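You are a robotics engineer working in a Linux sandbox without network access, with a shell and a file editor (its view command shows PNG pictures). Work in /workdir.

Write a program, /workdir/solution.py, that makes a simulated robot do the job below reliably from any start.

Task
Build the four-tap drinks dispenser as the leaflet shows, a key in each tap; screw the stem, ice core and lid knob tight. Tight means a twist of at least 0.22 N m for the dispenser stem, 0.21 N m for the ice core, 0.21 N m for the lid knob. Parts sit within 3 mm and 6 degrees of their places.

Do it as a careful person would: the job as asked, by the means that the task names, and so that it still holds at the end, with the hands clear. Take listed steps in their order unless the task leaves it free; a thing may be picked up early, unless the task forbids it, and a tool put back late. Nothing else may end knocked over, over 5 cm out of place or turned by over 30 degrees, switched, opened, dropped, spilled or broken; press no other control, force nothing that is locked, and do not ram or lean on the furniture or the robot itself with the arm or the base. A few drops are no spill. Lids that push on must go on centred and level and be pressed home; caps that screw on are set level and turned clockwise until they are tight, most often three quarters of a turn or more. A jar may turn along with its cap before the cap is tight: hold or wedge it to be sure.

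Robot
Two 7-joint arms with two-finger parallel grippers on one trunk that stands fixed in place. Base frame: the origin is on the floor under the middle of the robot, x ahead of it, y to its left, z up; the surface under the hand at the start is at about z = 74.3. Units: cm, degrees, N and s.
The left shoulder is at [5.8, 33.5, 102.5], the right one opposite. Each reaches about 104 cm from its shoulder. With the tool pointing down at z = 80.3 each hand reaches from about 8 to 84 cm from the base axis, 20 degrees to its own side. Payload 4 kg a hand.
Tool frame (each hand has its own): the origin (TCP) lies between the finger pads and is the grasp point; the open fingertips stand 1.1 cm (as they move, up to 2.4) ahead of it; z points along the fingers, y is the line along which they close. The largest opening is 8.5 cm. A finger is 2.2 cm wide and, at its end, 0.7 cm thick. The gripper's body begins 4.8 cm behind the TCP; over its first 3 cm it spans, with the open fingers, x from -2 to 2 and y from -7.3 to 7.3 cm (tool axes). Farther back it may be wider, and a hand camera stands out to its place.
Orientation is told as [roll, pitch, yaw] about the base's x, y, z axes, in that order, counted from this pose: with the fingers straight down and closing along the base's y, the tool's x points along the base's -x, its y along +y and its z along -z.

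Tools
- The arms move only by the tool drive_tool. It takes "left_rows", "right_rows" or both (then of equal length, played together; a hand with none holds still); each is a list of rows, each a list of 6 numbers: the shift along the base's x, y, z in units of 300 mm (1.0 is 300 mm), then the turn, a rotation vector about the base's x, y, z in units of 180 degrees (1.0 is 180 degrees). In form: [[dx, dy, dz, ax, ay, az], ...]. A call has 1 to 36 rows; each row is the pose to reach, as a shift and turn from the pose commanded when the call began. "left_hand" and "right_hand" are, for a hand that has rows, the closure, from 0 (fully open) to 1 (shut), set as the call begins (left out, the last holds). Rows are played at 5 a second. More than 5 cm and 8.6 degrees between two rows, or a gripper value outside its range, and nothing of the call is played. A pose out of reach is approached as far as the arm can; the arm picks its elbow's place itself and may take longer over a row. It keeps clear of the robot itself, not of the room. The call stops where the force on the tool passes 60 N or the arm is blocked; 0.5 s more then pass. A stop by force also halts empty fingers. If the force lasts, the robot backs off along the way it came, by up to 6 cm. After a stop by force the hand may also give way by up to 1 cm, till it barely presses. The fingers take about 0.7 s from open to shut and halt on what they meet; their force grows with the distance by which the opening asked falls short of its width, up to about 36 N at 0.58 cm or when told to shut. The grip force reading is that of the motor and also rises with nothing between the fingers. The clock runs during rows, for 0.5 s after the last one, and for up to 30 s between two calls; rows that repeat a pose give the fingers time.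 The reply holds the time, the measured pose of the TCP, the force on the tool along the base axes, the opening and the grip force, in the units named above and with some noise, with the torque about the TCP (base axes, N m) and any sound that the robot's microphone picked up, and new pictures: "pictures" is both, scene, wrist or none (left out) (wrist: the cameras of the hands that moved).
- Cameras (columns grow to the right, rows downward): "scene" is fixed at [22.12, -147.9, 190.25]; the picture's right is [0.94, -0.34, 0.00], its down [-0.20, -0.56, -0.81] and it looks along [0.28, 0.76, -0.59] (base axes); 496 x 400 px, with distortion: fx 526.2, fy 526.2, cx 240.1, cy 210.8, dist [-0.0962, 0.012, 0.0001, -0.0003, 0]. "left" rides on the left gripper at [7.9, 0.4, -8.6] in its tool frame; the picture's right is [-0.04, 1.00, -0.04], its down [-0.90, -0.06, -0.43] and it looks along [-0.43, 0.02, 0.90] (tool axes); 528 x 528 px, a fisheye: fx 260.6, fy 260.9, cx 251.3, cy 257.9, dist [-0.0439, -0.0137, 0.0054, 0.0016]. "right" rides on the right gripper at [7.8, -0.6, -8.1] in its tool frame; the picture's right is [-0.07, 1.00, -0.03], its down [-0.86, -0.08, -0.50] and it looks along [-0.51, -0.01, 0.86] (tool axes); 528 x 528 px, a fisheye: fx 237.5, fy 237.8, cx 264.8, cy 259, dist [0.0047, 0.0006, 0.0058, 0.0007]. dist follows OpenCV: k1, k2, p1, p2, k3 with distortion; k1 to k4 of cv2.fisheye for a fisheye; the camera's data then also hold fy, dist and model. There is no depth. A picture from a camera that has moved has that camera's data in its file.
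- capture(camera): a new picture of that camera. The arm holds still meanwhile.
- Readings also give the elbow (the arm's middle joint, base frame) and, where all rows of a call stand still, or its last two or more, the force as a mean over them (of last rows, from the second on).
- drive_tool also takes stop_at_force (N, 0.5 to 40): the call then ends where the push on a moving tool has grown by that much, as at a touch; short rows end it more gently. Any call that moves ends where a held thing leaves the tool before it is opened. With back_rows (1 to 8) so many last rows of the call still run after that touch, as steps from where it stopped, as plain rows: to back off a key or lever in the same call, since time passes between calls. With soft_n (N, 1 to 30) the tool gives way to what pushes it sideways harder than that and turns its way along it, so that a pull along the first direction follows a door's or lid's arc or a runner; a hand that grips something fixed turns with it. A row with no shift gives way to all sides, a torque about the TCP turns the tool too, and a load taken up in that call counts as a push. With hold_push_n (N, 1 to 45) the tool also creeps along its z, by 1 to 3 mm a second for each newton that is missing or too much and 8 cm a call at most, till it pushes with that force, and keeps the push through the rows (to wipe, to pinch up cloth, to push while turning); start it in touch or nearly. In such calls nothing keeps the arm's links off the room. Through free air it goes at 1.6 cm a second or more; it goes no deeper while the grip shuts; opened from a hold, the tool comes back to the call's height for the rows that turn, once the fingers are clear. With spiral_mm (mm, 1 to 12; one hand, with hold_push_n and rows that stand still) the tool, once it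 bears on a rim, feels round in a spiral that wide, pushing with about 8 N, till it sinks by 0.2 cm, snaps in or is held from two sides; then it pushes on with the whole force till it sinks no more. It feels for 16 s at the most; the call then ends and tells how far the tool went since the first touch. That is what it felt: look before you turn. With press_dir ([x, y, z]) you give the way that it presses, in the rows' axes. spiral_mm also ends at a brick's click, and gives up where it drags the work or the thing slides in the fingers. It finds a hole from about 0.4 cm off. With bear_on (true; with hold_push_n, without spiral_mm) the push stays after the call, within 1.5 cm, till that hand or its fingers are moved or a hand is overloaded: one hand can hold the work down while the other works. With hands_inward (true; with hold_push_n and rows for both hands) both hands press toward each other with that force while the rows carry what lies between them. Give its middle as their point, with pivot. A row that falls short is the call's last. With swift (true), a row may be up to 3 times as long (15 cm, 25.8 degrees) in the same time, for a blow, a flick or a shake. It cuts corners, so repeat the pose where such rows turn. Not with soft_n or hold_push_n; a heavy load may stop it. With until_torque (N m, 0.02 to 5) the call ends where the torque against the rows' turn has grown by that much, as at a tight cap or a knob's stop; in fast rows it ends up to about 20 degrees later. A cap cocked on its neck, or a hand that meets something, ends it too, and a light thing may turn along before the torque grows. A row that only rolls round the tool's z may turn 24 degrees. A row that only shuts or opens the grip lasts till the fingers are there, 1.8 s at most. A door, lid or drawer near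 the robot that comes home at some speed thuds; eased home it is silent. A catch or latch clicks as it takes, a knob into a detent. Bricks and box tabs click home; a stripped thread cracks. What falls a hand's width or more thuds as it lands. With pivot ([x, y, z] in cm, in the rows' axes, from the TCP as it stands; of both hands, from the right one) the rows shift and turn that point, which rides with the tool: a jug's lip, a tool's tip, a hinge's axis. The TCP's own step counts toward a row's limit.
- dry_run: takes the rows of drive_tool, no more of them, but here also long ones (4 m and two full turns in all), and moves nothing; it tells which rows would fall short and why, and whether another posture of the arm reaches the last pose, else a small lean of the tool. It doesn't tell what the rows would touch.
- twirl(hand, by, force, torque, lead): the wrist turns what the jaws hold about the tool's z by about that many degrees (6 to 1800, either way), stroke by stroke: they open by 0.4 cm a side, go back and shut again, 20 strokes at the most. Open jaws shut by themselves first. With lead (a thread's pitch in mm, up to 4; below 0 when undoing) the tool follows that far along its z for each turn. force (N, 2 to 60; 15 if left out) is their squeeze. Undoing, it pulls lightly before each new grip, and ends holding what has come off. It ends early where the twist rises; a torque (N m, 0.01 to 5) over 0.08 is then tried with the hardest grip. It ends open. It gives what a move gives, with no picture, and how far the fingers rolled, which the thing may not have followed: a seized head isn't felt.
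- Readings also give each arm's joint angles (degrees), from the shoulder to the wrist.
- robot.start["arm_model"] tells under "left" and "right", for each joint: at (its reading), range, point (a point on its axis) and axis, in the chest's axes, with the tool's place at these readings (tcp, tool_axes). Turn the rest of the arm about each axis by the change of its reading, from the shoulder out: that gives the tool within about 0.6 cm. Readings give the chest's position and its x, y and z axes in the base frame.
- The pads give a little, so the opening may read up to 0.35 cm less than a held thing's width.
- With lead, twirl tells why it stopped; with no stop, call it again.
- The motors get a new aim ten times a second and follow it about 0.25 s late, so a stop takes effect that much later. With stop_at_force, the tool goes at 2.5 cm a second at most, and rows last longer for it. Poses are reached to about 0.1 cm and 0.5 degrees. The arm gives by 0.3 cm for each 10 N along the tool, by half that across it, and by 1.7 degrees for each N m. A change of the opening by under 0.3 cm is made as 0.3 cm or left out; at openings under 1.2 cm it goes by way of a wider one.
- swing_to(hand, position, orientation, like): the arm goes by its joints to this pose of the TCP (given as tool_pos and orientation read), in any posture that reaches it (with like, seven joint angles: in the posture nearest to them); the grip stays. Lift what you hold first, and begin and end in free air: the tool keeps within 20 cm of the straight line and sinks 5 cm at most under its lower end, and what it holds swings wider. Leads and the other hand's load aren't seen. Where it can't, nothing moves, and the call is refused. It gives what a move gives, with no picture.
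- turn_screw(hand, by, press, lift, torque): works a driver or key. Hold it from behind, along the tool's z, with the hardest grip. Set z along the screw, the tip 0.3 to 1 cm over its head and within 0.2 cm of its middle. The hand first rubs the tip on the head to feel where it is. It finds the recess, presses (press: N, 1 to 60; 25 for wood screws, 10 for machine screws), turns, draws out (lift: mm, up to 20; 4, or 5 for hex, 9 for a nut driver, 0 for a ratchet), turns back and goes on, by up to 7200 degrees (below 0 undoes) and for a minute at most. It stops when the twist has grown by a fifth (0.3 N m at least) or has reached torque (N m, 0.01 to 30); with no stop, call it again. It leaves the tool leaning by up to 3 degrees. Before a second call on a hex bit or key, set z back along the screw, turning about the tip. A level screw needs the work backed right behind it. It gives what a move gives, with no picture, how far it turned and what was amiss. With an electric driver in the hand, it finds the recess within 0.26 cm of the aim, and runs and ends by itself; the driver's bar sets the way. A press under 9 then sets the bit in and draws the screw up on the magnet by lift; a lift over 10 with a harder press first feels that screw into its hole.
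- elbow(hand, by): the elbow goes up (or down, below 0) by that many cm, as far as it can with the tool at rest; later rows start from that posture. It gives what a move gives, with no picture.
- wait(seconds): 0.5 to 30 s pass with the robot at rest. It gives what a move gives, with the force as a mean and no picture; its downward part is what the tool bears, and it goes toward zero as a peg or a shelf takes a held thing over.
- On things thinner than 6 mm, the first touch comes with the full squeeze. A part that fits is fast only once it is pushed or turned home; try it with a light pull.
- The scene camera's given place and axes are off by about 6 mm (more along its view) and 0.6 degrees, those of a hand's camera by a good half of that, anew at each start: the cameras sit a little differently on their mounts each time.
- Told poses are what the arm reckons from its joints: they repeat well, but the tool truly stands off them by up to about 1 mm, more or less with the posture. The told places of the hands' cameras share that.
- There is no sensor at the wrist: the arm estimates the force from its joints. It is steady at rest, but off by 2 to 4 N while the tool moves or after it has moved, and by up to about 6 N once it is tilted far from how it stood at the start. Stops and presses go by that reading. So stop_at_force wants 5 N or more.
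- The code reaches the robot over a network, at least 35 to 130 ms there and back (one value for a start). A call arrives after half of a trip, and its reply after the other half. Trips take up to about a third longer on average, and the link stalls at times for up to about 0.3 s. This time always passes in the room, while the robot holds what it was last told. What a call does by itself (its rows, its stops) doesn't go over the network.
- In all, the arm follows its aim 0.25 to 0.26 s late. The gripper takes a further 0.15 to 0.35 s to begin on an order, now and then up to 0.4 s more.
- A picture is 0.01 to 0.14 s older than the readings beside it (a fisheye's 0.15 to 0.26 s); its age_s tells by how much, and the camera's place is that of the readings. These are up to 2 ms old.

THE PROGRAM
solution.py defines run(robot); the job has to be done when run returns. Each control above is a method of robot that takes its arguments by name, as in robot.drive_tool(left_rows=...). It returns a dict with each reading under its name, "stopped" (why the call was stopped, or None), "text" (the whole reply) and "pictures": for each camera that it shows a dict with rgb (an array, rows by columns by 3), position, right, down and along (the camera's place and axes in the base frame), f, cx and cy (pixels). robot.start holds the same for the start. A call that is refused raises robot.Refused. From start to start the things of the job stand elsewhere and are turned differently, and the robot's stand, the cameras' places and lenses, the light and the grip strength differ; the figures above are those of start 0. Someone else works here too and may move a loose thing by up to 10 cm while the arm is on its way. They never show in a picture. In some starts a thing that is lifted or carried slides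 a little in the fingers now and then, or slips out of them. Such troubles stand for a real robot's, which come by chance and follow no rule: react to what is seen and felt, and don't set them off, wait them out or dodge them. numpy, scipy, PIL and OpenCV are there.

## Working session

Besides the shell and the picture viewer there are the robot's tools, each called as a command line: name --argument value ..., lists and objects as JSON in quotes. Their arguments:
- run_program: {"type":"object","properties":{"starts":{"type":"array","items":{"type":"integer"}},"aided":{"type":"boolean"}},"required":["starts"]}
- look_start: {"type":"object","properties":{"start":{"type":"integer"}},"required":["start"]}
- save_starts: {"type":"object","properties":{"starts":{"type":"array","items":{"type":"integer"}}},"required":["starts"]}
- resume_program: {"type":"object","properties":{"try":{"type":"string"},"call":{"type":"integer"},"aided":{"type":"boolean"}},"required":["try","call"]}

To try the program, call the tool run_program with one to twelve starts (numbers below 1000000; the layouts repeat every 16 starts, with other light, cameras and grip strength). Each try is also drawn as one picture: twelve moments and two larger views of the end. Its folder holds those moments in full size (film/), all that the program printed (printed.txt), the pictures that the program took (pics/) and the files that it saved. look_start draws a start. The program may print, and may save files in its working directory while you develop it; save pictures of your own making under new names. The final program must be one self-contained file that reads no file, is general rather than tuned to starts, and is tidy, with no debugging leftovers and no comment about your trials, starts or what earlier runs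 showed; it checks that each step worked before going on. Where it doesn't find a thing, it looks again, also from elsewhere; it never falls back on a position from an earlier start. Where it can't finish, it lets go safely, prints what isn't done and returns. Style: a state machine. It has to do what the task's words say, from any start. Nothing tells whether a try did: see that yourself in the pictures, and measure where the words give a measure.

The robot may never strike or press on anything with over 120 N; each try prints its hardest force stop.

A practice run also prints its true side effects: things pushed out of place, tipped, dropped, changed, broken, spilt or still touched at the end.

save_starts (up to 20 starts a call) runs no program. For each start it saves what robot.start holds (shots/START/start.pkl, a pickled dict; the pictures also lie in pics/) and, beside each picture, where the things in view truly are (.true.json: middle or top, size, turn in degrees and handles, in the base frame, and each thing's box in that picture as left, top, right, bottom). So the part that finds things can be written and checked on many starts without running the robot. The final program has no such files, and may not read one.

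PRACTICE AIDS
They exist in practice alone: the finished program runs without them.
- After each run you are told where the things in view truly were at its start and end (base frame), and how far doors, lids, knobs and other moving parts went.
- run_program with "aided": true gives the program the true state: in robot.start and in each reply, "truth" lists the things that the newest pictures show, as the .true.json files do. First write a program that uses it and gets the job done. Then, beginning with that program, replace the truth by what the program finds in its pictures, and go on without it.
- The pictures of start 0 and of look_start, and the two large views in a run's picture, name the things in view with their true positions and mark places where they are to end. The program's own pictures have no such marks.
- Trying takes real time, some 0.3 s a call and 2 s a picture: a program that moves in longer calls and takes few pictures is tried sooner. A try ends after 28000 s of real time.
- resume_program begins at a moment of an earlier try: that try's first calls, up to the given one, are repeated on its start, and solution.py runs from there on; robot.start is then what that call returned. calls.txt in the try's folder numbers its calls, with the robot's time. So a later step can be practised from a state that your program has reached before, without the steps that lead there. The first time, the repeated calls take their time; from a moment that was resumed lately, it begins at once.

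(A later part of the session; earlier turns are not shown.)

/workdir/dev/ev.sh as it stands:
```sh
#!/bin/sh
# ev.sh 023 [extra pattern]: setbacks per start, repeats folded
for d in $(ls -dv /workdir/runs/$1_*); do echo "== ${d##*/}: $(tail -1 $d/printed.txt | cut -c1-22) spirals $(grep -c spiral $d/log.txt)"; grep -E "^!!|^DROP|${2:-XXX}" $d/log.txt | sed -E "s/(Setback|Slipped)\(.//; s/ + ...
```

```bash
cd /workdir/dev; ./ev.sh 055 'KEYS|FOUND' 100 2>&1 | head -60; ls /workdir; ls -d /workdir/*/055* /workdir/055* 2>/dev/null
```

```text
== 055_start80: Not done: stem, tap ri spirals 0
!! lift stem: it slipped out of the fingers')
== 055_start81: The dispenser is built spirals 1
!! approach drip pan: it is not where it was')
 FOUND v[21, 22, 23] drip pan m0.78 lean 0 rise 0.0 err[-0.07 0.08 0.01] tilt 0
!! aim drip pan: it slipped out of the fingers')
 FOUND v[28, 29, 30] drip pan m0.75 lean 0 rise 0.0 err[-0.05 0.06 0.01] tilt 0
2 !! lower seal: it caught on the way down')
 KEYS v[94, 95, 96, 97] ring -0.3 67:-0.2/1 157:-0.4/1 -113:-2.7/-1 -23:-0.3/0
 KEYS v[113, 114, 115, 116] ring -0.2 66:1.3/1 156:-0.9/1 -114:0.9/-1 -24:-0.4/0
== 055_start82: The dispenser is built spirals 1
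!! lower seal: it caught on the way down')
 KEYS v[84, 85, 86, 87] ring 0.2 -20:-0.1/0 70:0.2/1 160:-0.4/1 -110:-5.4/-2
 KEYS v[88, 89, 90, 91] ring 0.2 -20:-0.1/0 70:-0.9/1 160:0.8/1 -110:-0.3/0
 KEYS v[107, 108, 109, 110] ring 1.1 -20:0.8/0 70:-3.0/1 160:0.7/1 -110:-0.4/0
== 055_start83: The dispenser is built spirals 1
!! lower seal: it caught on the way down')
!! check ice core: it is not in its place')
 FOUND v[83, 84, 85] ice core m0.55 lean 0 rise 13.9 err[-0.08 -0.09 -0.03] tilt 0
 KEYS v[90, 91, 92, 93] ring -0.4 -12:-3.0/0 78:0.3/-1 168:5.4/3 -102:-0.1/-2
 KEYS v[94, 95, 96, 97] ring -0.4 -12:-1.2/0 78:-0.5/-1 168:-5.1/0 -102:0.0/-2
 KEYS v[98, 99, 100, 101] ring -0.3 -12:-0.9/0 78:1.2/-1 168:-1.6/0 -102:0.2/-2
!! grasp strainer: the fingers did not close on it')
 FOUND v[103, 104, 105] strainer m0.63 lean 0 rise 0.0 err[-0.05 0.09 -0.03] tilt 0
!! lower lid: it caught on the way down')
 KEYS v[122, 123, 124, 125] ring 0.6 -12:-0.4/0 78:-0.1/0 168:-1.5/0 -102:-0.3/-2
== 055_start84: The dispenser is built spirals 2
 KEYS v[87, 88, 89, 90] ring 0.4 12:-1.6/-2 102:1.0/0 -168:-1.4/0 -78:-0.7/0
 KEYS v[106, 107, 108, 109] ring 0.5 11:-2.0/-1 101:0.7/0 -169:1.4/0 -79:0.0/0
== 055_start85: The dispenser is built spirals 1
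!! approach globe: it is not where it was')
 FOUND v[78, 79, 80] globe m0.51 lean 0 rise 0.0 err[-0.07 0. -0.12] tilt 0
 KEYS v[92, 93, 94, 95] ring 0.5 -7:-0.1/1 83:-4.5/0 173:0.6/1 -97:6.2/0
 KEYS v[96, 97, 98, 99] ring 0.5 -7:0.1/1 83:-1.1/1 173:-0.9/1 -97:1.6/0
!! lower strainer: it caught on the way down')
 KEYS v[116, 117, 118, 119] ring 2.6 -6:-0.2/1 84:-1.4/1 174:-0.3/1 -96:1.1/0
== 055_start86: The dispenser is built spirals 1
!! lower seal: it caught on the way down')
 KEYS v[78, 79, 80, 81] ring -1.6 6:-2.1/-1 96:0.5/-1 -174:0.4/1 -84:-0.3/-1
!! aim lid: it slipped out of the fingers')
 FOUND v[90, 91, 92] lid m0.73 lean 0 rise 0.0 err[-0.08 -0.01 -0.07] tilt 0
 KEYS v[103, 104, 105, 106] ring -0.5 7:-0.3/-1 97:-1.1/-1 -173:0.7/1 -83:-0.6/-1
== 055_start87: The dispenser is built spirals 2
!! lower seal: it caught on the way down')
 KEYS v[94, 95, 96, 97] ring 0.5 13:1.8/2 103:-0.6/0 -167:-4.9/-1 -77:0.6/0
 KEYS v[98, 99, 100, 101] ring 0.4 12:1.5/2 102:-1.4/0 -168:-4.2/0 -78:1.6/0
 KEYS v[117, 118, 119, 120] ring 0.3 12:0.8/1 102:-0.2/-1 -168:-4.9/0 -78:0.3/-1
 KEYS v[121, 122, 123, 124] ring 0.3 12:0.4/1 102:-0.2/-1 -168:-0.4/0 -78:0.2/-1
== 055_start88: The dispenser is built spirals 2
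4 !! lower seal: it caught on the way down')
!! check globe: it is not in its place')
 FOUND v[78, 79, 80] globe m0.43 lean 0 rise 14.1 err[ 0.01 -0.14 -0.05] tilt 0
 KEYS v[87, 88, 89, 90] ring -0.2 115:0.1/1 -155:-0.9/-3 -65:-1.1/-2 25:1.6/1
!! lower lid: it caught on the way down')
 KEYS v[107, 108, 109, 110] ring -0.2 115:0.1/0 -155:0.2/-3 -65:-2.4/-3 25:0.9/0
== 055_start89: The dispenser is built spirals 1
!! aim drip grid: it slipped out of the fingers')
 FOUND v[33, 34, 35] drip grid m0.65 lean 0 rise 0.0 err[-0.02 0.08 -0.11] tilt 0
3 !! lower seal: it caught on the way down')
 KEYS v[94, 95, 96, 97] ring -0.1 -3:3.9/0 87:-0.3/0 177:1.1/2 -93:0.5/1
__pycache__
dev
pics
runs
shots
solution.py
start0
/workdir/runs/055_start80
/workdir/runs/055_start81
/workdir/runs/055_start82
/workdir/runs/055_start83
/workdir/runs/055_start84
/workdir/runs/055_start85
/workdir/runs/055_start86
/workdir/runs/055_start87
/workdir/runs/055_start88
/workdir/runs/055_start89
/workdir/runs/055_start90
/workdir/runs/055_start91
```

```bash
cd /workdir/dev; cat lg.py ev.sh; cat src/80_machine.py
```

```text
"""lg.py run pattern before after [nth]: compact log lines round the nth match"""
import sys,re
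run,pat,b,a=sys.argv[1:5]; n=int(sys.argv[5]) if len(sys.argv)>5 else 0
L=open(f"/workdir/runs/{run.replace('_','_start')}/log.txt").read().split('\n')
i=[k for k,l in enumerate(L) if re.search(pat,l)][n]
for l in L[max(0,i-int(b)):i+int(a)+1]:
    if '-q' not in sys.argv: l=re.sub(r' q\[.*? (-?\d+)\]',r' q\1',l)
    l=re.sub(r'stopped in row (\d+) \(\w+ hand\): ',r'STOP\1 ',l); l=re.sub(r"[{}']| t\d+\.\d|; the commanded.*|stop_at_|hold_|until_",'',l)
    print(re.sub(' +',' ',l)[:190])
#!/bin/sh
# ev.sh 023 [extra pattern]: setbacks per start, repeats folded
for d in $(ls -dv /workdir/runs/$1_*); do echo "== ${d##*/}: $(tail -1 $d/printed.txt | cut -c1-22) spirals $(grep -c spiral $d/log.txt)"; grep -E "^!!|^DROP|${2:-XXX}" $d/log.txt | sed -E "s/(Setback|Slipped)\(.//; s/ +/ /g; s/stopped in row [0-9]+ \([a-z ]+\)://; s/; the commanded.*//" | cut -c1-${3:-120} | uniq -c | sed -E 's/^ +(1 )?//'; done
# ---------------------------------------------------------------- the state machine

# Hand poses (x, y, z, yaw, tilt) of the left and the right arm from which the table is surveyed.
SURVEY = [((50, 30, 104, 170, 28), (50, -22, 104, 190, 28)),
          ((76, 30, 103, 180, 28), (74, -26, 104, 180, 28)),
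          ((74, 2, 103, 165, 30), (74, -56, 104, 170, 28)),
          ((54, 0, 102, 160, 20), (52, -54, 102, 170, 20)),
          ((60, 12, 98, 60, 0), (60, -40, 98, 70, 0)),
          ((62, 24, 96, 170, 0), (62, -28, 96, 190, 0)),
          ((60, 16, 98, 280, 0), (60, -22, 98, 310, 0))]
ELBOW_UP = {"left": [-10, 2, -10, 112, -6, 38, 12], "right": [-5, 4, -20, 111, 8, 38, -12]}
SEARCH = [(55, -62), (78, -58), (82, -34), (56, -38), (56, -14), (82, -10), (56, 10), (82, 14), (80, 38), (56, 34)]
# Where to try again with a part that has caught: so far along the pads, and so far along the closing line.
PROBES = [(0, 0), (-0.1, 0), (-0.05, 0.17), (-0.05, -0.17), (-0.25, 0), (0.15, 0), (0, 0), (0.3, 0)]
STROKE, THREAD_PITCH, LIGHT_SQUEEZE = 262.0, 0.175, 0.2
MOST_STROKES = 20
MOST_TRIES = 28
MOST_SEARCHES = 3
# How many degrees a key may seem askew before it is pushed square, round by round.
ASKEW_LIMITS = (3.0, 4.5, 6.0, 6.0)


def hand_pose(x, y, z, yaw, tilt):
    return frame([x, y, z], tool_axes(yaw, tilt))


def elsewhere(attempt, distance):
    """A level shift that is nil at first and then points another way with each attempt."""
    return distance * min(attempt, 1) * heading(43 + 137 * attempt)


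class State(Enum):
    SURVEY = auto()
    PLAN = auto()
    FIND = auto()
    APPROACH = auto()
    GRASP = auto()
    DRAW = auto()
    LIFT = auto()
    AIM = auto()
    LOWER = auto()
    SCREW = auto()
    RELEASE = auto()
    CHECK = auto()
    INSPECT = auto()
    SQUARE = auto()
    RECOVER = auto()
    FINISH = auto()
    DONE = auto()


class Builder:
    """The state machine. Each state is a method that returns the next state."""

    def __init__(self, robot):
        self.body = Body(robot)
        self.arm = self.body.arms[1]
        self.scene = self.planner = self.move = None
        self.held = None          # the pose of the part in the hand, in the tool's frame
        self.origin = None        # where that part was taken from
        self.misses = 0           # how often it failed to go in since then
        self.shaken = False       # whether a part has been tightened since all keys were seen in their taps
        self.nudged = 0           # how often keys were pushed square since that tightening
        self.tries = Counter()    # moves and setbacks, for each step of the leaflet
        self.searches = Counter()  # searches of the whole table that were in vain, for each kind

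    def run(self):
        state = State.SURVEY
        while state is not State.DONE:
            try:
                state = getattr(self, state.name.lower())()
            except (Setback, ValueError, IndexError) as setback:
                print(f"{self.step.kind}, {state.name.lower()}: {setback}")
                self.tries[self.progress] += 1
                if isinstance(setback, Slipped) and self.held is not None:
                    self.note_fall()
                if state is State.FINISH:
                    state = State.DONE
                else:
                    state = State.RECOVER if self.tries[self.progress] < MOST_TRIES + 4 else State.FINISH

    # ------------------------------------------------------------ helpers

    @property
    def progress(self):
        return len(self.scene.built) if self.scene else 0

    @property
    def undone(self):
        """The leaflet's steps that are still to do."""
        built = Counter(PARTS[thing.kind] for thing in (self.scene.built if self.scene else ()))
        return list((Counter(LEAFLET) - built).elements())

    @property
    def step(self):
        return (self.undone + LEAFLET[-1:])[0]

    @property
    def part(self):
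        return PARTS[self.move.thing.kind]

    def carried(self):
        """The held part, brought up to date with the hand."""
        self.move.thing.pose = self.arm.pose @ self.held
        return self.move.thing

    def note_fall(self):
        """The held part has fallen: expect it in its place if it was over that, else on the table."""
        thing, self.held = self.carried(), None
        fallen = thing.resting(np.r_[thing.middle[:2], self.scene.table.z]).pose
        thing.pose = self.move.goal if apart(thing.pose, self.move.goal) < 2 else fallen

    def balls(self, arm):
        """The hand's balls, with those of what it holds."""
        if self.held is None or arm is not self.arm:
            return np.vstack([hand_balls(round(gap, 1)) for gap in (arm.gap, FULL_GAP * (1 - arm.closure))])
        skin = self.move.thing.moved(self.held).point(self.move.thing.shape.skin)
        return np.vstack([hand_balls(round(arm.gap, 1)), np.c_[skin, np.full(len(skin), 0.2)]])

    def obstacles(self, roaming=0.0):
        table = [0, 0, 200, self.scene.table.z]
        return np.vstack([self.scene.pillars([] if self.held is None else [self.move.thing], roaming), table])

    def route(self, goal, arm=None):
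        arm = arm or self.arm
        return arm.route(goal, self.balls(arm), self.obstacles(ROAMING))

    def raised(self, pose, least, roaming=0.0):
        """The pose, raised by at least so much and till the hand is clear of everything."""
        needed = lift_needed(pose[None], self.balls(self.arm), self.obstacles(roaming), 1.0)[0]
        return shifted(pose, UP * max(least, needed))

    def way_out(self, pose):
        """Poses that lead from this one, at the part, to where nothing built hangs over the hand or what it holds."""
        roof = [thing.pillars() for thing in self.scene.roof(self.move.thing)]
        way, step = [pose], -BACK_OFF * pose[:3, 2]
        while roof and clearance(way[-1][None], self.balls(self.arm), np.vstack(roof))[0] < 1.1:
            way.append(shifted(way[-1], step))
            step = 1.5 * heading(bearing(way[-1][:3, 3] - self.scene.built[0].at))
        return way

    def down_to(self, pose):
        """Rows' poses that go across till they are over a nearby pose, and then straight down on it."""
        over = shifted(pose, max((self.arm.aim - pose)[2, 3], 0.6) * UP)
        return self.arm.route(over, self.balls(self.arm), self.obstacles(), 0.5) + straight(over, pose) + [pose]

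    def park(self, arm):
        goal = hand_pose(38, 65 * arm.outward, 108, 180 + 40 * arm.outward, 5)
        if apart(arm.pose, goal) > 2:
            arm.go(self.route(goal, arm))
        if arm.twisted:
            arm.swing(goal, ELBOW_UP[arm.side])

    def take_arm(self, arm):
        """Work with this arm, with the other one out of its way."""
        for other in self.body.arms:
            if other is not arm or arm.twisted:
                self.park(other)
        self.arm = arm

    def take_nearest_arm(self, point):
        self.take_arm(min(self.body.arms, key=lambda arm: np.linalg.norm(point - arm.shoulder)))

    def open_hand(self, by):
        self.arm.ask_gap(self.move.width + by)
        self.arm.stay(4)

    def shut_hand(self, squeeze=FULL_GAP, **options):
        self.arm.ask_gap(self.move.width - squeeze)
        self.arm.stay(6, **options)
        if abs(self.arm.gap - self.move.width) > 0.35:
            raise Setback("the fingers did not close on it")

    def look_from(self, pose, roaming=0.0):
        """A picture from as near to a pose as the arm's reach and the things around allow."""
        for reach in np.linspace(EASY_REACH + 1, FULL_REACH, 3):
            pose = self.raised(self.arm.within_reach(pose, reach), 0, roaming)
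        return self.arm.look(self.route(pose))

    def look_around(self, point):
        """Three pictures of what lies round a point."""
        self.take_nearest_arm(point)
        arm, views, out = self.arm, [], bearing(point - self.arm.shoulder)
        arm.ask_gap(0)
        for side in (-1, 0, 1):
            x, y, _ = point - (17 if side else 14) * heading(out + 85 * side)
            z = max(self.scene.table.z + 21, point[2] + 12)
            views.append(self.look_from(hand_pose(x, y, z, out + 180 + 25 * side, 26), ROAMING))
        return views

    def vantage(self, aligned, target):
        """A pose near the aligned one from which the camera looks steeply past the held part at the target's top."""
        arm, over = self.arm, self.raised(aligned, target.top[2] + 1.0 - self.move.goal[2, 3])
        marks = target.top + np.array([1.2 * heading(a) - z * UP for a in range(0, 360, 60) for z in (0, 1.5)])
        steepest = (target.top - arm.last_view.from_pose(over).eye) * [1, 1, 0]
        shifts = shifts_within(15, 1.5)
        for shift in sorted(shifts, key=lambda s: np.linalg.norm(s - steepest) + 0.6 * np.linalg.norm(s)):
            pose = shifted(over, shift)
            view, part = arm.last_view.from_pose(pose), self.move.thing.moved(pose @ self.held)
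            hidden = [solid.hides(part.local(marks), part.local(view.eye)) for solid in part.shape.solids]
            if view.sees(marks).all() and not np.any(hidden) and arm.posture(self.raised(pose, 0))[0] < FULL_REACH:
                return self.raised(pose, 0)
        return over

    def check_hold(self, view):
        """See whether the part has slid in the fingers, and if so, how it sits now."""
        if self.arm.gap < self.move.width - 0.35:
            raise Slipped("it is no longer in the fingers")
        pads = place(view.tool, (fingertip(self.move.width) - 0.7) * UP)
        self.held = np.linalg.inv(view.tool) @ refit_held(self.carried(), view, pads, self.part.play).pose

    def follow_stack(self, support, view, hiding):
        """See where a built part is now and move the others and the goal with it. Returns how far off it was."""
        seen = settle(support, [view], 0.6, hiding)
        if seen.match < LEAST_MATCH:
            nearby = np.linalg.norm((PLACES - support.at)[..., :2], axis=-1) < ROAMING + 2
            guesses = candidates(standing(support.kind, support.at[2], support.size), [view], nearby, 4)
            seen = best([seen] + [settle(guess, [view], 1.0, hiding) for guess in guesses])
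            if not seen.certain:
                raise Setback(f"the {support.kind} is not where it was")
        change, distance = seen.pose @ np.linalg.inv(support.pose), apart(seen.pose, support.pose)
        self.move.goal = change @ self.move.goal
        for thing in self.scene.built:
            thing.pose = change @ thing.pose
        return distance

    def target(self):
        """What the held part has to go on or into."""
        support = self.scene.named(self.part.support)
        if self.part.kind == "key":
            return Thing("tap", frame([*self.move.goal[:2, 3], support.at[2]]), support.size)
        return self.scene.named("stem") if self.part.kind == "seal" else support

    def nudges(self):
        """The strokes of the next round of pushing keys square."""
        rounds_left = self.nudged < len(ASKEW_LIMITS)
        return self.planner.nudges(self.scene.askew(ASKEW_LIMITS[self.nudged])) if rounds_left else []

    # ------------------------------------------------------------ states

    def survey(self):
        """Look over the whole table with both hands, calibrate their cameras and find the parts."""
        arms, views, aside = self.body.arms, [], elsewhere(self.tries[0], 3.0)
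        for arm, pose in zip(arms, SURVEY[0]):
            arm.swing(shifted(hand_pose(*pose), aside), ELBOW_UP[arm.side])
            arm.ask_gap(0)
        for poses in SURVEY:
            goals = {arm: shifted(hand_pose(*pose), aside) for arm, pose in zip(arms, poses)}
            self.body.play({arm: eased(partial(between, arm.aim, goal, spin=arm.spin_to(goal))) + [goal] * 2
                            for arm, goal in goals.items()}, pictures="wrist")
            views += [arm.view() for arm in arms]
        self.scene = Scene(views, {arm.side: arm.mount for arm in arms})
        self.planner = Planner(self.scene, arms)
        return State.PLAN

    def plan(self):
        """Choose the next move toward the leaflet's next step."""
        scene, step, self.move = self.scene, self.step, None
        self.tries[self.progress] += 1
        if self.tries[self.progress] >= MOST_TRIES or not (self.undone or self.shaken):
            return State.FINISH
        if self.shaken and step.kind != "key":
            return State.INSPECT
        if not scene.waiting(step.kind) or scene.missing - set(self.searches):
            return State.FIND
        for thing in scene.waiting(step.kind):
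            if scene.built and not step.twist and self.planner.seated(thing):
                scene.build(thing)
                return State.PLAN
        move = self.planner.advance(step.kind)
        if move is None:
            scene.lose(scene.waiting(step.kind)[0])
            raise Setback("no hand can get at it")
        self.take_arm(move.arm)
        self.move = move
        return State.APPROACH

    def find(self):
        """Look again for the missing parts: round where they were last, then all over the table."""
        scene, points = self.scene, [thing.middle for thing in self.scene.lost]
        table = [np.r_[xy, scene.table.z] + elsewhere(self.searches[self.step.kind], 8.0) for xy in SEARCH]
        points += sorted(table, key=lambda point: min((np.linalg.norm(point - last) for last in points), default=0))
        while scene.missing and points:
            views = self.look_around(points[0])
            points = [point for point in points if np.linalg.norm(point - points[0]) > 7]
            scene.review(views)
            scene.regain(views)
        scene.lost, self.planner.site = [], None
        self.searches = Counter({kind: self.searches[kind] + 1 for kind in scene.missing})
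        if scene.waiting(self.step.kind):
            return State.PLAN
        if self.searches[self.step.kind] >= MOST_SEARCHES:
            return State.FINISH
        return State.INSPECT if self.shaken else State.PLAN

    def approach(self):
        """Come over the part and see exactly where it is now, and that its neighbours have stayed."""
        arm, move, scene, thing = self.arm, self.move, self.scene, self.move.thing
        arm.ask_gap(max(move.width + OPENING, 6.5))
        for roaming in (ROAMING, 0):
            pose = self.raised(self.way_out(thing.pose @ move.grip)[-1], 4.0, roaming)
            if roaming or np.linalg.norm((arm.aim - pose)[:3, 3]) > 1.5:
                view = arm.look(self.route(arm.within_reach(pose, FULL_REACH)) if roaming else straight(arm.aim, pose))
                scene.review([view], [thing])
                if not roaming or best_views(thing, [view], 1):
                    scene.follow(thing, view)
                if scene.lost:
                    return State.PLAN
        if thing.kind == "foot" and move.to_seat and np.linalg.norm(thing.at - move.goal[:3, 3]) < 0.8:
            scene.build(thing)
            return State.PLAN
        return State.GRASP

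    def grasp(self):
        """Close the fingers on the part, and see how it sits in them."""
        arm, move, thing = self.arm, self.move, self.move.thing
        pose = thing.pose @ move.grip
        self.planner.failed.append(pose)
        arm.ask_gap(move.width + move.opening)
        way = [shifted(pose, 3.5 * thing.pose[:3, 2]), pose] if self.part.rim else self.way_out(pose)[::-1]
        over = shifted(way[0], (arm.aim - way[0])[2, 3] * UP)
        arm.go(straight(arm.aim, over) + [over] * 3)
        arm.follow(straight(arm.aim, *way), stop_at_force=12)
        if np.linalg.norm((arm.pose - pose)[:3, 3]) > 0.45:
            raise Setback("the fingers met something")
        self.shut_hand(pictures="wrist")
        self.planner.failed.pop()
        view, closing = arm.view(), pose[:3, 1]
        self.origin, self.misses = thing.pose, 0
        thing.pose = shifted(thing.pose, closing * (closing @ (arm.pose - pose)[:3, 3]))
        if not self.part.rim:
            spread = np.array([0.1, 0.1, 0, 0.3, 0.3, 3 if thing.kind == "tap ring" else 0])
            thing.pose = refine(thing, [view], spread, self.scene.near(thing), pivot=thing.at).pose
        self.held = np.linalg.inv(arm.pose) @ thing.pose
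        if self.part.rim:
            self.check_hold(view)
        if self.part.twist and move.to_seat and (np.abs(thing.at - move.goal[:3, 3]) < [2.3, 2.3, 1.0]).all():
            move.goal[:2, 3] = thing.at[:2]
            return State.SCREW
        return State.DRAW if move.drawn else State.LIFT

    def draw(self):
        """Slide the part along the table."""
        self.arm.go(straight(self.arm.aim, shifted(self.arm.aim, (self.move.goal - self.origin)[:3, 3])))
        return State.RELEASE

    def lift(self):
        """Take the part from under what hangs over it, lift it, and see that it has come along."""
        way = self.way_out(self.arm.aim)
        self.check_hold(self.arm.look(straight(*way, shifted(way[-1], 3.5 * UP))))
        return State.AIM

    def aim(self):
        """Carry the part to where the camera sees both it and its goal, and measure both."""
        move, scene = self.move, self.scene
        aligned = move.goal @ np.linalg.inv(self.held)
        if not (move.to_seat and scene.built):
            self.check_hold(self.arm.look(self.route(self.raised(aligned, 3.0))))
            return State.LOWER
        view = self.arm.look(self.route(self.vantage(aligned, self.target())))
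        self.check_hold(view)
        support = scene.named(self.part.support)
        hiding = [self.carried()] + scene.built[scene.built.index(support) + 1:]
        if self.follow_stack(support, view, hiding) > 1:
            return State.AIM
        if self.part.kind == "key":
            move.goal[:2, 3] = refine(self.target(), [view], np.array([0.03, 0.03, 0, 0, 0, 0]), hiding).at[:2]
        return State.LOWER

    def lower(self):
        """Line the part up over its goal and bring it down gently till it bears."""
        arm, move, part, size = self.arm, self.move, self.part, self.scene.size
        if not move.to_seat:
            part = Part(part.kind, 0.0, 1.0, "", part.width, part.tips, rub=NEVER)
        probe = turn(UP * bearing(arm.aim[:3, 0]))[:, :2] @ PROBES[self.misses % len(PROBES)]
        home = shifted(move.goal, probe) @ np.linalg.inv(self.held)

        def height():
            return (arm.pose - home)[2, 3]

        arm.go(self.down_to(shifted(home, ((part.entry - part.seat) * size + 1.0) * UP)))
        miss = (move.goal[:3, 3] + probe - self.carried().at) * [1, 1, 0]
        arm.sink(height() - (0.9 if part.stir else part.stop * size), miss)
        if part.stir and height() < 1.4:
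            arm.go(helix(shifted(arm.aim, (0.75 - height()) * UP), part.stir, 0.45))
            arm.sink(height() - part.stop, step=0.1)
        if height() > part.slack * size and self.misses >= part.rub:
            arm.stay(3, hold_push_n=8, spiral_mm=3, press_dir=[0, 0, -1])
        if height() > part.slack * size:
            raise Setback("it caught on the way down")
        return State.SCREW if part.twist else State.RELEASE

    def screw(self):
        """Turn the part clockwise, stroke by stroke, till it has twice running held more than the twist asked for.

        The ice core is spun home in a light grip that then slips, so as to rattle the keys as little as may be.
        """
        arm, start, proofs = self.arm, self.arm.pose, 0
        axis, self.held = (self.move.goal[:2, 3] + self.carried().at[:2]) / 2, None
        angles = np.arange(0, np.clip(arm.roll + ROLL_LIMIT, 40, 150), ROW_TURN)
        arm.follow([turned(arm.aim, -angle * UP, np.r_[axis, 0]) for angle in angles], hold_push_n=5)
        for _ in range(MOST_STROKES):
            if yaw_between(start, arm.pose) > 70:
                axis = pivot_between(start, arm.pose)
            loaded = arm.read("ft_torque")[2]
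            self.open_hand(1.4)
            proofs = proofs + 1 if loaded - arm.read("ft_torque")[2] > self.part.twist + 0.04 else 0
            if proofs == 2:
                self.move.goal[:2, 3] = axis
                return State.CHECK
            centred = frame([*axis, arm.pose[2, 3]], tool_axes(yaw_and_tilt(arm.pose)[0]))
            back = rolled(centred, -15 if proofs else arm.roll - ROLL_LIMIT)
            arm.go([centred] + back)
            arm.go(back[-1:])
            spin = self.part.kind == "ice core" and not proofs
            self.shut_hand(LIGHT_SQUEEZE if spin else FULL_GAP)
            start = arm.pose
            with suppress(Slipped):
                if spin:
                    arm.follow(rolled(arm.aim, STROKE, pitch=THREAD_PITCH))
                    self.shut_hand()
                elif not proofs:
                    arm.follow(rolled(arm.aim, STROKE, 10), hold_push_n=5, until_torque=0.3)
                arm.follow(rolled(arm.aim, self.part.proof, 2.1))
        raise Setback("it did not get tight")

    def release(self):
        self.carried()
        self.held = None
        self.open_hand(1.2)
        return State.CHECK

    def check(self):
        """Rise from the part and see that it stays where it belongs."""
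        arm, move, scene, thing = self.arm, self.move, self.scene, self.move.thing
        thing.pose = move.goal
        view, others = arm.look(straight(arm.aim, self.raised(arm.aim, 4.0))), scene.near(thing)
        if thing.kind == "key" and move.to_seat:
            seen = key_in(move.goal, thing.size, view, others)
        else:
            seen = settle(thing, [view], 0.6, others)
        if not seen or seen.match < LEAST_MATCH or (move.to_seat and apart(seen.pose, move.goal) > 0.35):
            raise Setback("it is not in its place")
        thing.pose = (level_or_cocked(seen, view) if thing.kind == "lid" and move.to_seat else seen).pose
        if move.to_seat and lean(thing.pose) < 2.5:
            scene.build(thing)
            if self.part.twist and PARTS["key"] not in self.undone:
                self.shaken, self.nudged = True, 0
        return State.PLAN

    def inspect(self):
        """Look along the blade of each key, as tightening a part can shake the keys round or out."""
        self.take_nearest_arm(self.scene.built[0].at)
        self.arm.ask_gap(0)
        views = []
        for seat in self.scene.key_seats:
            poses = [seat @ frame([3.2 * end, -4.5, 6.5], tool_axes(270 - 60 * end)) for end in (1, -1)]
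            views.append(self.look_from(min(poses, key=lambda pose: abs(self.arm.posture(pose)[3]))))
        self.scene.review_keys(views)
        if self.nudges():
            return State.SQUARE
        self.shaken = self.step.kind == "key"
        return State.PLAN

    def square(self):
        """Push the blades of askew keys crosswise with the sides of the fingertips."""
        nudges, self.nudged = self.nudges(), self.nudged + 1
        for arm, (*stroke, back) in nudges:
            self.take_arm(arm)
            arm.ask_gap(NUDGE_GAP)
            arm.go(self.route(stroke[0]))
            for pose in stroke[1:]:
                arm.follow(list(between(arm.aim, pose, np.linspace(0.1, 1, 10))), stop_at_force=6)
            arm.go(straight(arm.aim, back) + [back])
        return State.INSPECT

    def recover(self):
        """After a setback: aim a held part anew or take it back; else let go, rise and look for it."""
        arm, move = self.arm, self.move
        if move is None:
            return State.PLAN if self.scene else State.SURVEY
        way = self.way_out(arm.aim)
        if self.held is None:
            self.open_hand(move.opening)
            self.scene.lose(move.thing)
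            clear = self.raised(way[-1], 0.5)
            arm.go(straight(*way, clear, arm.within_reach(self.raised(clear, 0.5, ROAMING), FULL_REACH)))
            return State.PLAN
        self.misses += 1
        if self.misses >= self.part.offers or self.tries[self.progress] >= MOST_TRIES:
            move.goal, move.to_seat = self.origin, False
        arm.go(straight(*way, self.raised(way[-1], 1.0)))
        return State.AIM

    def finish(self):
        """Take the hands clear and tell what is left undone."""
        askew = self.scene.askew(ASKEW_LIMITS[-1]) if self.scene else []
        undone = [part.kind for part in self.undone] + ["squaring a key"] * len(askew)
        print("Not done: " + ", ".join(undone) if undone else "The dispenser is built.")
        if self.held is not None:
            self.arm.follow(straight(self.arm.aim, shifted(self.arm.aim, -30 * UP)), stop_at_force=6)
            self.release()
        for arm in self.body.arms if self.scene else ():
            self.park(arm)
        return State.DONE


def run(robot):
    Builder(robot).run()
```

```bash
cd /workdir/dev; python lg.py 055_80 '!! lift stem' 22 14; cat /workdir/runs/055_start80/printed.txt; ls /workdir/runs/055_start80
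```

```text
 c33 r 4 [72.88 10.15 82.08] [0.1 30.0 -125.9] F[0.9 1.5 -0.3] T[0.27 0.1 0.28] g5.37/0.2 q18 
 c34 r 3 force: 12 [72.85 10.2 78.09] [0.1 29.9 -125.9] F[-0.6 0.6 0.1] T[0.31 -0.04 0.19] g5.37/0.1 q17 
 c35 r 6 [72.86 10.18 78.12] [0.1 29.9 -125.9] F[-0.4 0.5 0.2] T[0.32 -0.02 0.19] g3.48/31.7 q17 
 c36 r 4 [72.94 10.14 81.64] [0.1 29.9 -125.9] F[-0.4 1.3 -1.2] T[0.18 -0.08 0.03] g3.48/31.9 q17 
 hold v27 drip grid m0.66 err[ 0.04 -0.07 -0.09] tilt 0
 c37 r 29 [47.42 -66.52 84.54] [0.1 29.8 -164.8] F[-1.8 0.8 -1.1] T[0.22 -0.34 0.03] g3.48/31.2 q55 
 hold v28 drip grid m0.55 err[-0.07 -0.09 0.01] tilt 0 SLID m0.60 d[-0.04 -0. 0.08] a[-0. 0.38 -0. ] err[-0.06 -0.09 -0.08] tilt 0
 fit v[28] foot m0.39 d[-0.05 -0. 0. ] err[-0.02 -0.02 -0.06] tilt 0
 c38 r 8 [56.4 -62.04 84.57] [0.0 29.7 -164.9] F[-0.8 2.3 -0.8] T[0.02 -0.26 0.05] g3.48/31.5 q46 
 c39 r 26 force: 6 [56.39 -62.11 79.97] [0.0 29.7 -164.8] F[-0.7 1.1 0.1] T[0.13 -0.19 0.09] g3.48/31.1 q47 STOP26 the force on the tool changed by as much as was asked
 c40 r 4 [56.39 -62.11 79.97] [0.0 29.7 -164.8] F[-0.3 1.0 -0.6] T[0.14 -0.18 0.09] g4.81/0.1 q47 
 c41 r 4 [56.32 -62.07 83.92] [0.1 29.7 -164.8] F[-0.2 1.4 -1.1] T[0.12 -0.21 -0.04] g4.81/0.1 q46 
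 fit v[29] drip grid m0.76 d[ 0.01 -0.05 -0. ] err[-0.1 -0.07 -0.06] tilt 0
PLAN stem right [55.19 10.43 74.24] -> seat [ 56.98 -61.92 78.31] tilt 0 cost 0.3
 c42 r 24 [55.2 10.43 89.0] [0.0 0.1 -120.4] F[-0.2 1.2 0.7] T[0.06 -0.1 0.06] g6.47/0.0 q7 
 fit v[30] stem m0.67 d[0.05 0.04 0. ] err[ 0.04 0.06 -0.06] tilt 0
 c43 r 4 [55.22 10.49 86.27] [0.0 0.0 -120.0] F[0.0 0.5 0.7] T[0.01 -0.11 0.07] g6.47/0.1 q6 
 fit v[31] stem m0.67 d[0.02 0.01 0. ] err[ 0.06 0.08 -0.06] tilt 0
 c44 r 4 [55.22 10.5 86.29] [0.0 0.0 -120.0] F[-0.1 0.5 0.7] T[0.01 -0.1 0.09] g5.19/0.0 q6 
 c45 r 3 force: 12 [55.26 10.47 82.21] [0.0 0.0 -120.0] F[0.7 0.6 -0.8] T[0.09 0.06 0.12] g5.19/0.1 q5 
 c46 r 6 [55.24 10.49 82.27] [0.1 0.0 -120.0] F[0.4 0.5 -0.7] T[0.08 0.0 0.13] g3.39/32.2 q5 
 c47 r 4 [55.27 10.52 85.82] [0.0 0.0 -120.0] F[1.2 0.3 0.2] T[0.05 0.04 0.02] g0.0/25.3 q6 STOP4 the held thing left the tool
!! lift stem: Slipped(it slipped out of the fingers)
PRINT stem, lift: it slipped out of the fingers
 c48 r 4 [55.27 10.52 85.81] [0.0 0.0 -120.0] F[1.3 0.3 0.3] T[0.03 0.04 0.01] g5.25/0.1 q6 heard: thud
 c49 r 4 [55.21 10.49 89.06] [0.0 0.1 -120.0] F[0.5 0.4 0.0] T[0.09 -0.09 -0.01] g5.25/0.1 q7 
 RECOVER -> PLAN cpu 0
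 c50 r 23 [37.96 -65.0 107.98] [-0.2 4.8 140.2] F[0.5 0.3 0.8] T[0.1 -0.01 -0.05] g5.25/0.0 q5 
 c51 l 17 [61.11 26.42 95.19] [-0.1 26.1 130.1] F[-0.3 0.6 0.1] T[-0.18 0.06 -0.03] g0.0/26.0 q64 
 c52 l 10 [42.64 16.38 95.25] [0.3 26.0 155.1] F[1.2 0.4 -0.3] T[0.02 0.22 0.07] g0.0/25.0 q5 
 c53 l 10 [46.8 -4.21 95.2] [-0.2 26.0 180.0] F[-0.7 -0.3 -0.6] T[0.05 0.01 0.11] g0.0/25.4 q-56 
 c54 l 17 [54.36 50.94 95.23] [0.1 26.2 155.7] F[-0.5 -0.2 -0.6] T[0.05 0.01 0.17] g0.0/26.4 q74 
 c55 l 11 [42.0 33.86 95.21] [0.0 26.0 -179.5] F[0.7 0.9 0.2] T[-0.12 0.11 0.08] g0.0/26.4 q4 
 c56 l 11 [54.66 17.06 95.23] [0.0 26.1 -154.4] F[-0.1 -0.1 -0.5] T[0.04 0.06 0.13] g0.0/25.4 q-73 
 c57 l 16 [38.0 64.98 108.02] [0.0 4.9 -140.0] F[1.4 0.3 1.0] T[-0.05 0.21 0.03] g0.0/25.8 q13 
 c58 r 21 [48.54 1.3 95.17] [0.2 26.0 176.1] F[-0.5 1.3 -1.3] T[0.07 -0.3 0.02] g0.0/25.9 q-87 
 c59 r 11 [42.97 -19.07 95.26] [0.0 26.1 -159.1] F[-0.6 2.0 0.2] T[0.0 -0.13 0.01] g0.0/26.1 q-26 
Not done: stem, tap ring, key, key, key,
calls.txt
film
film.png
log.txt
pics
printed.txt
shots.pk
solution.py
```

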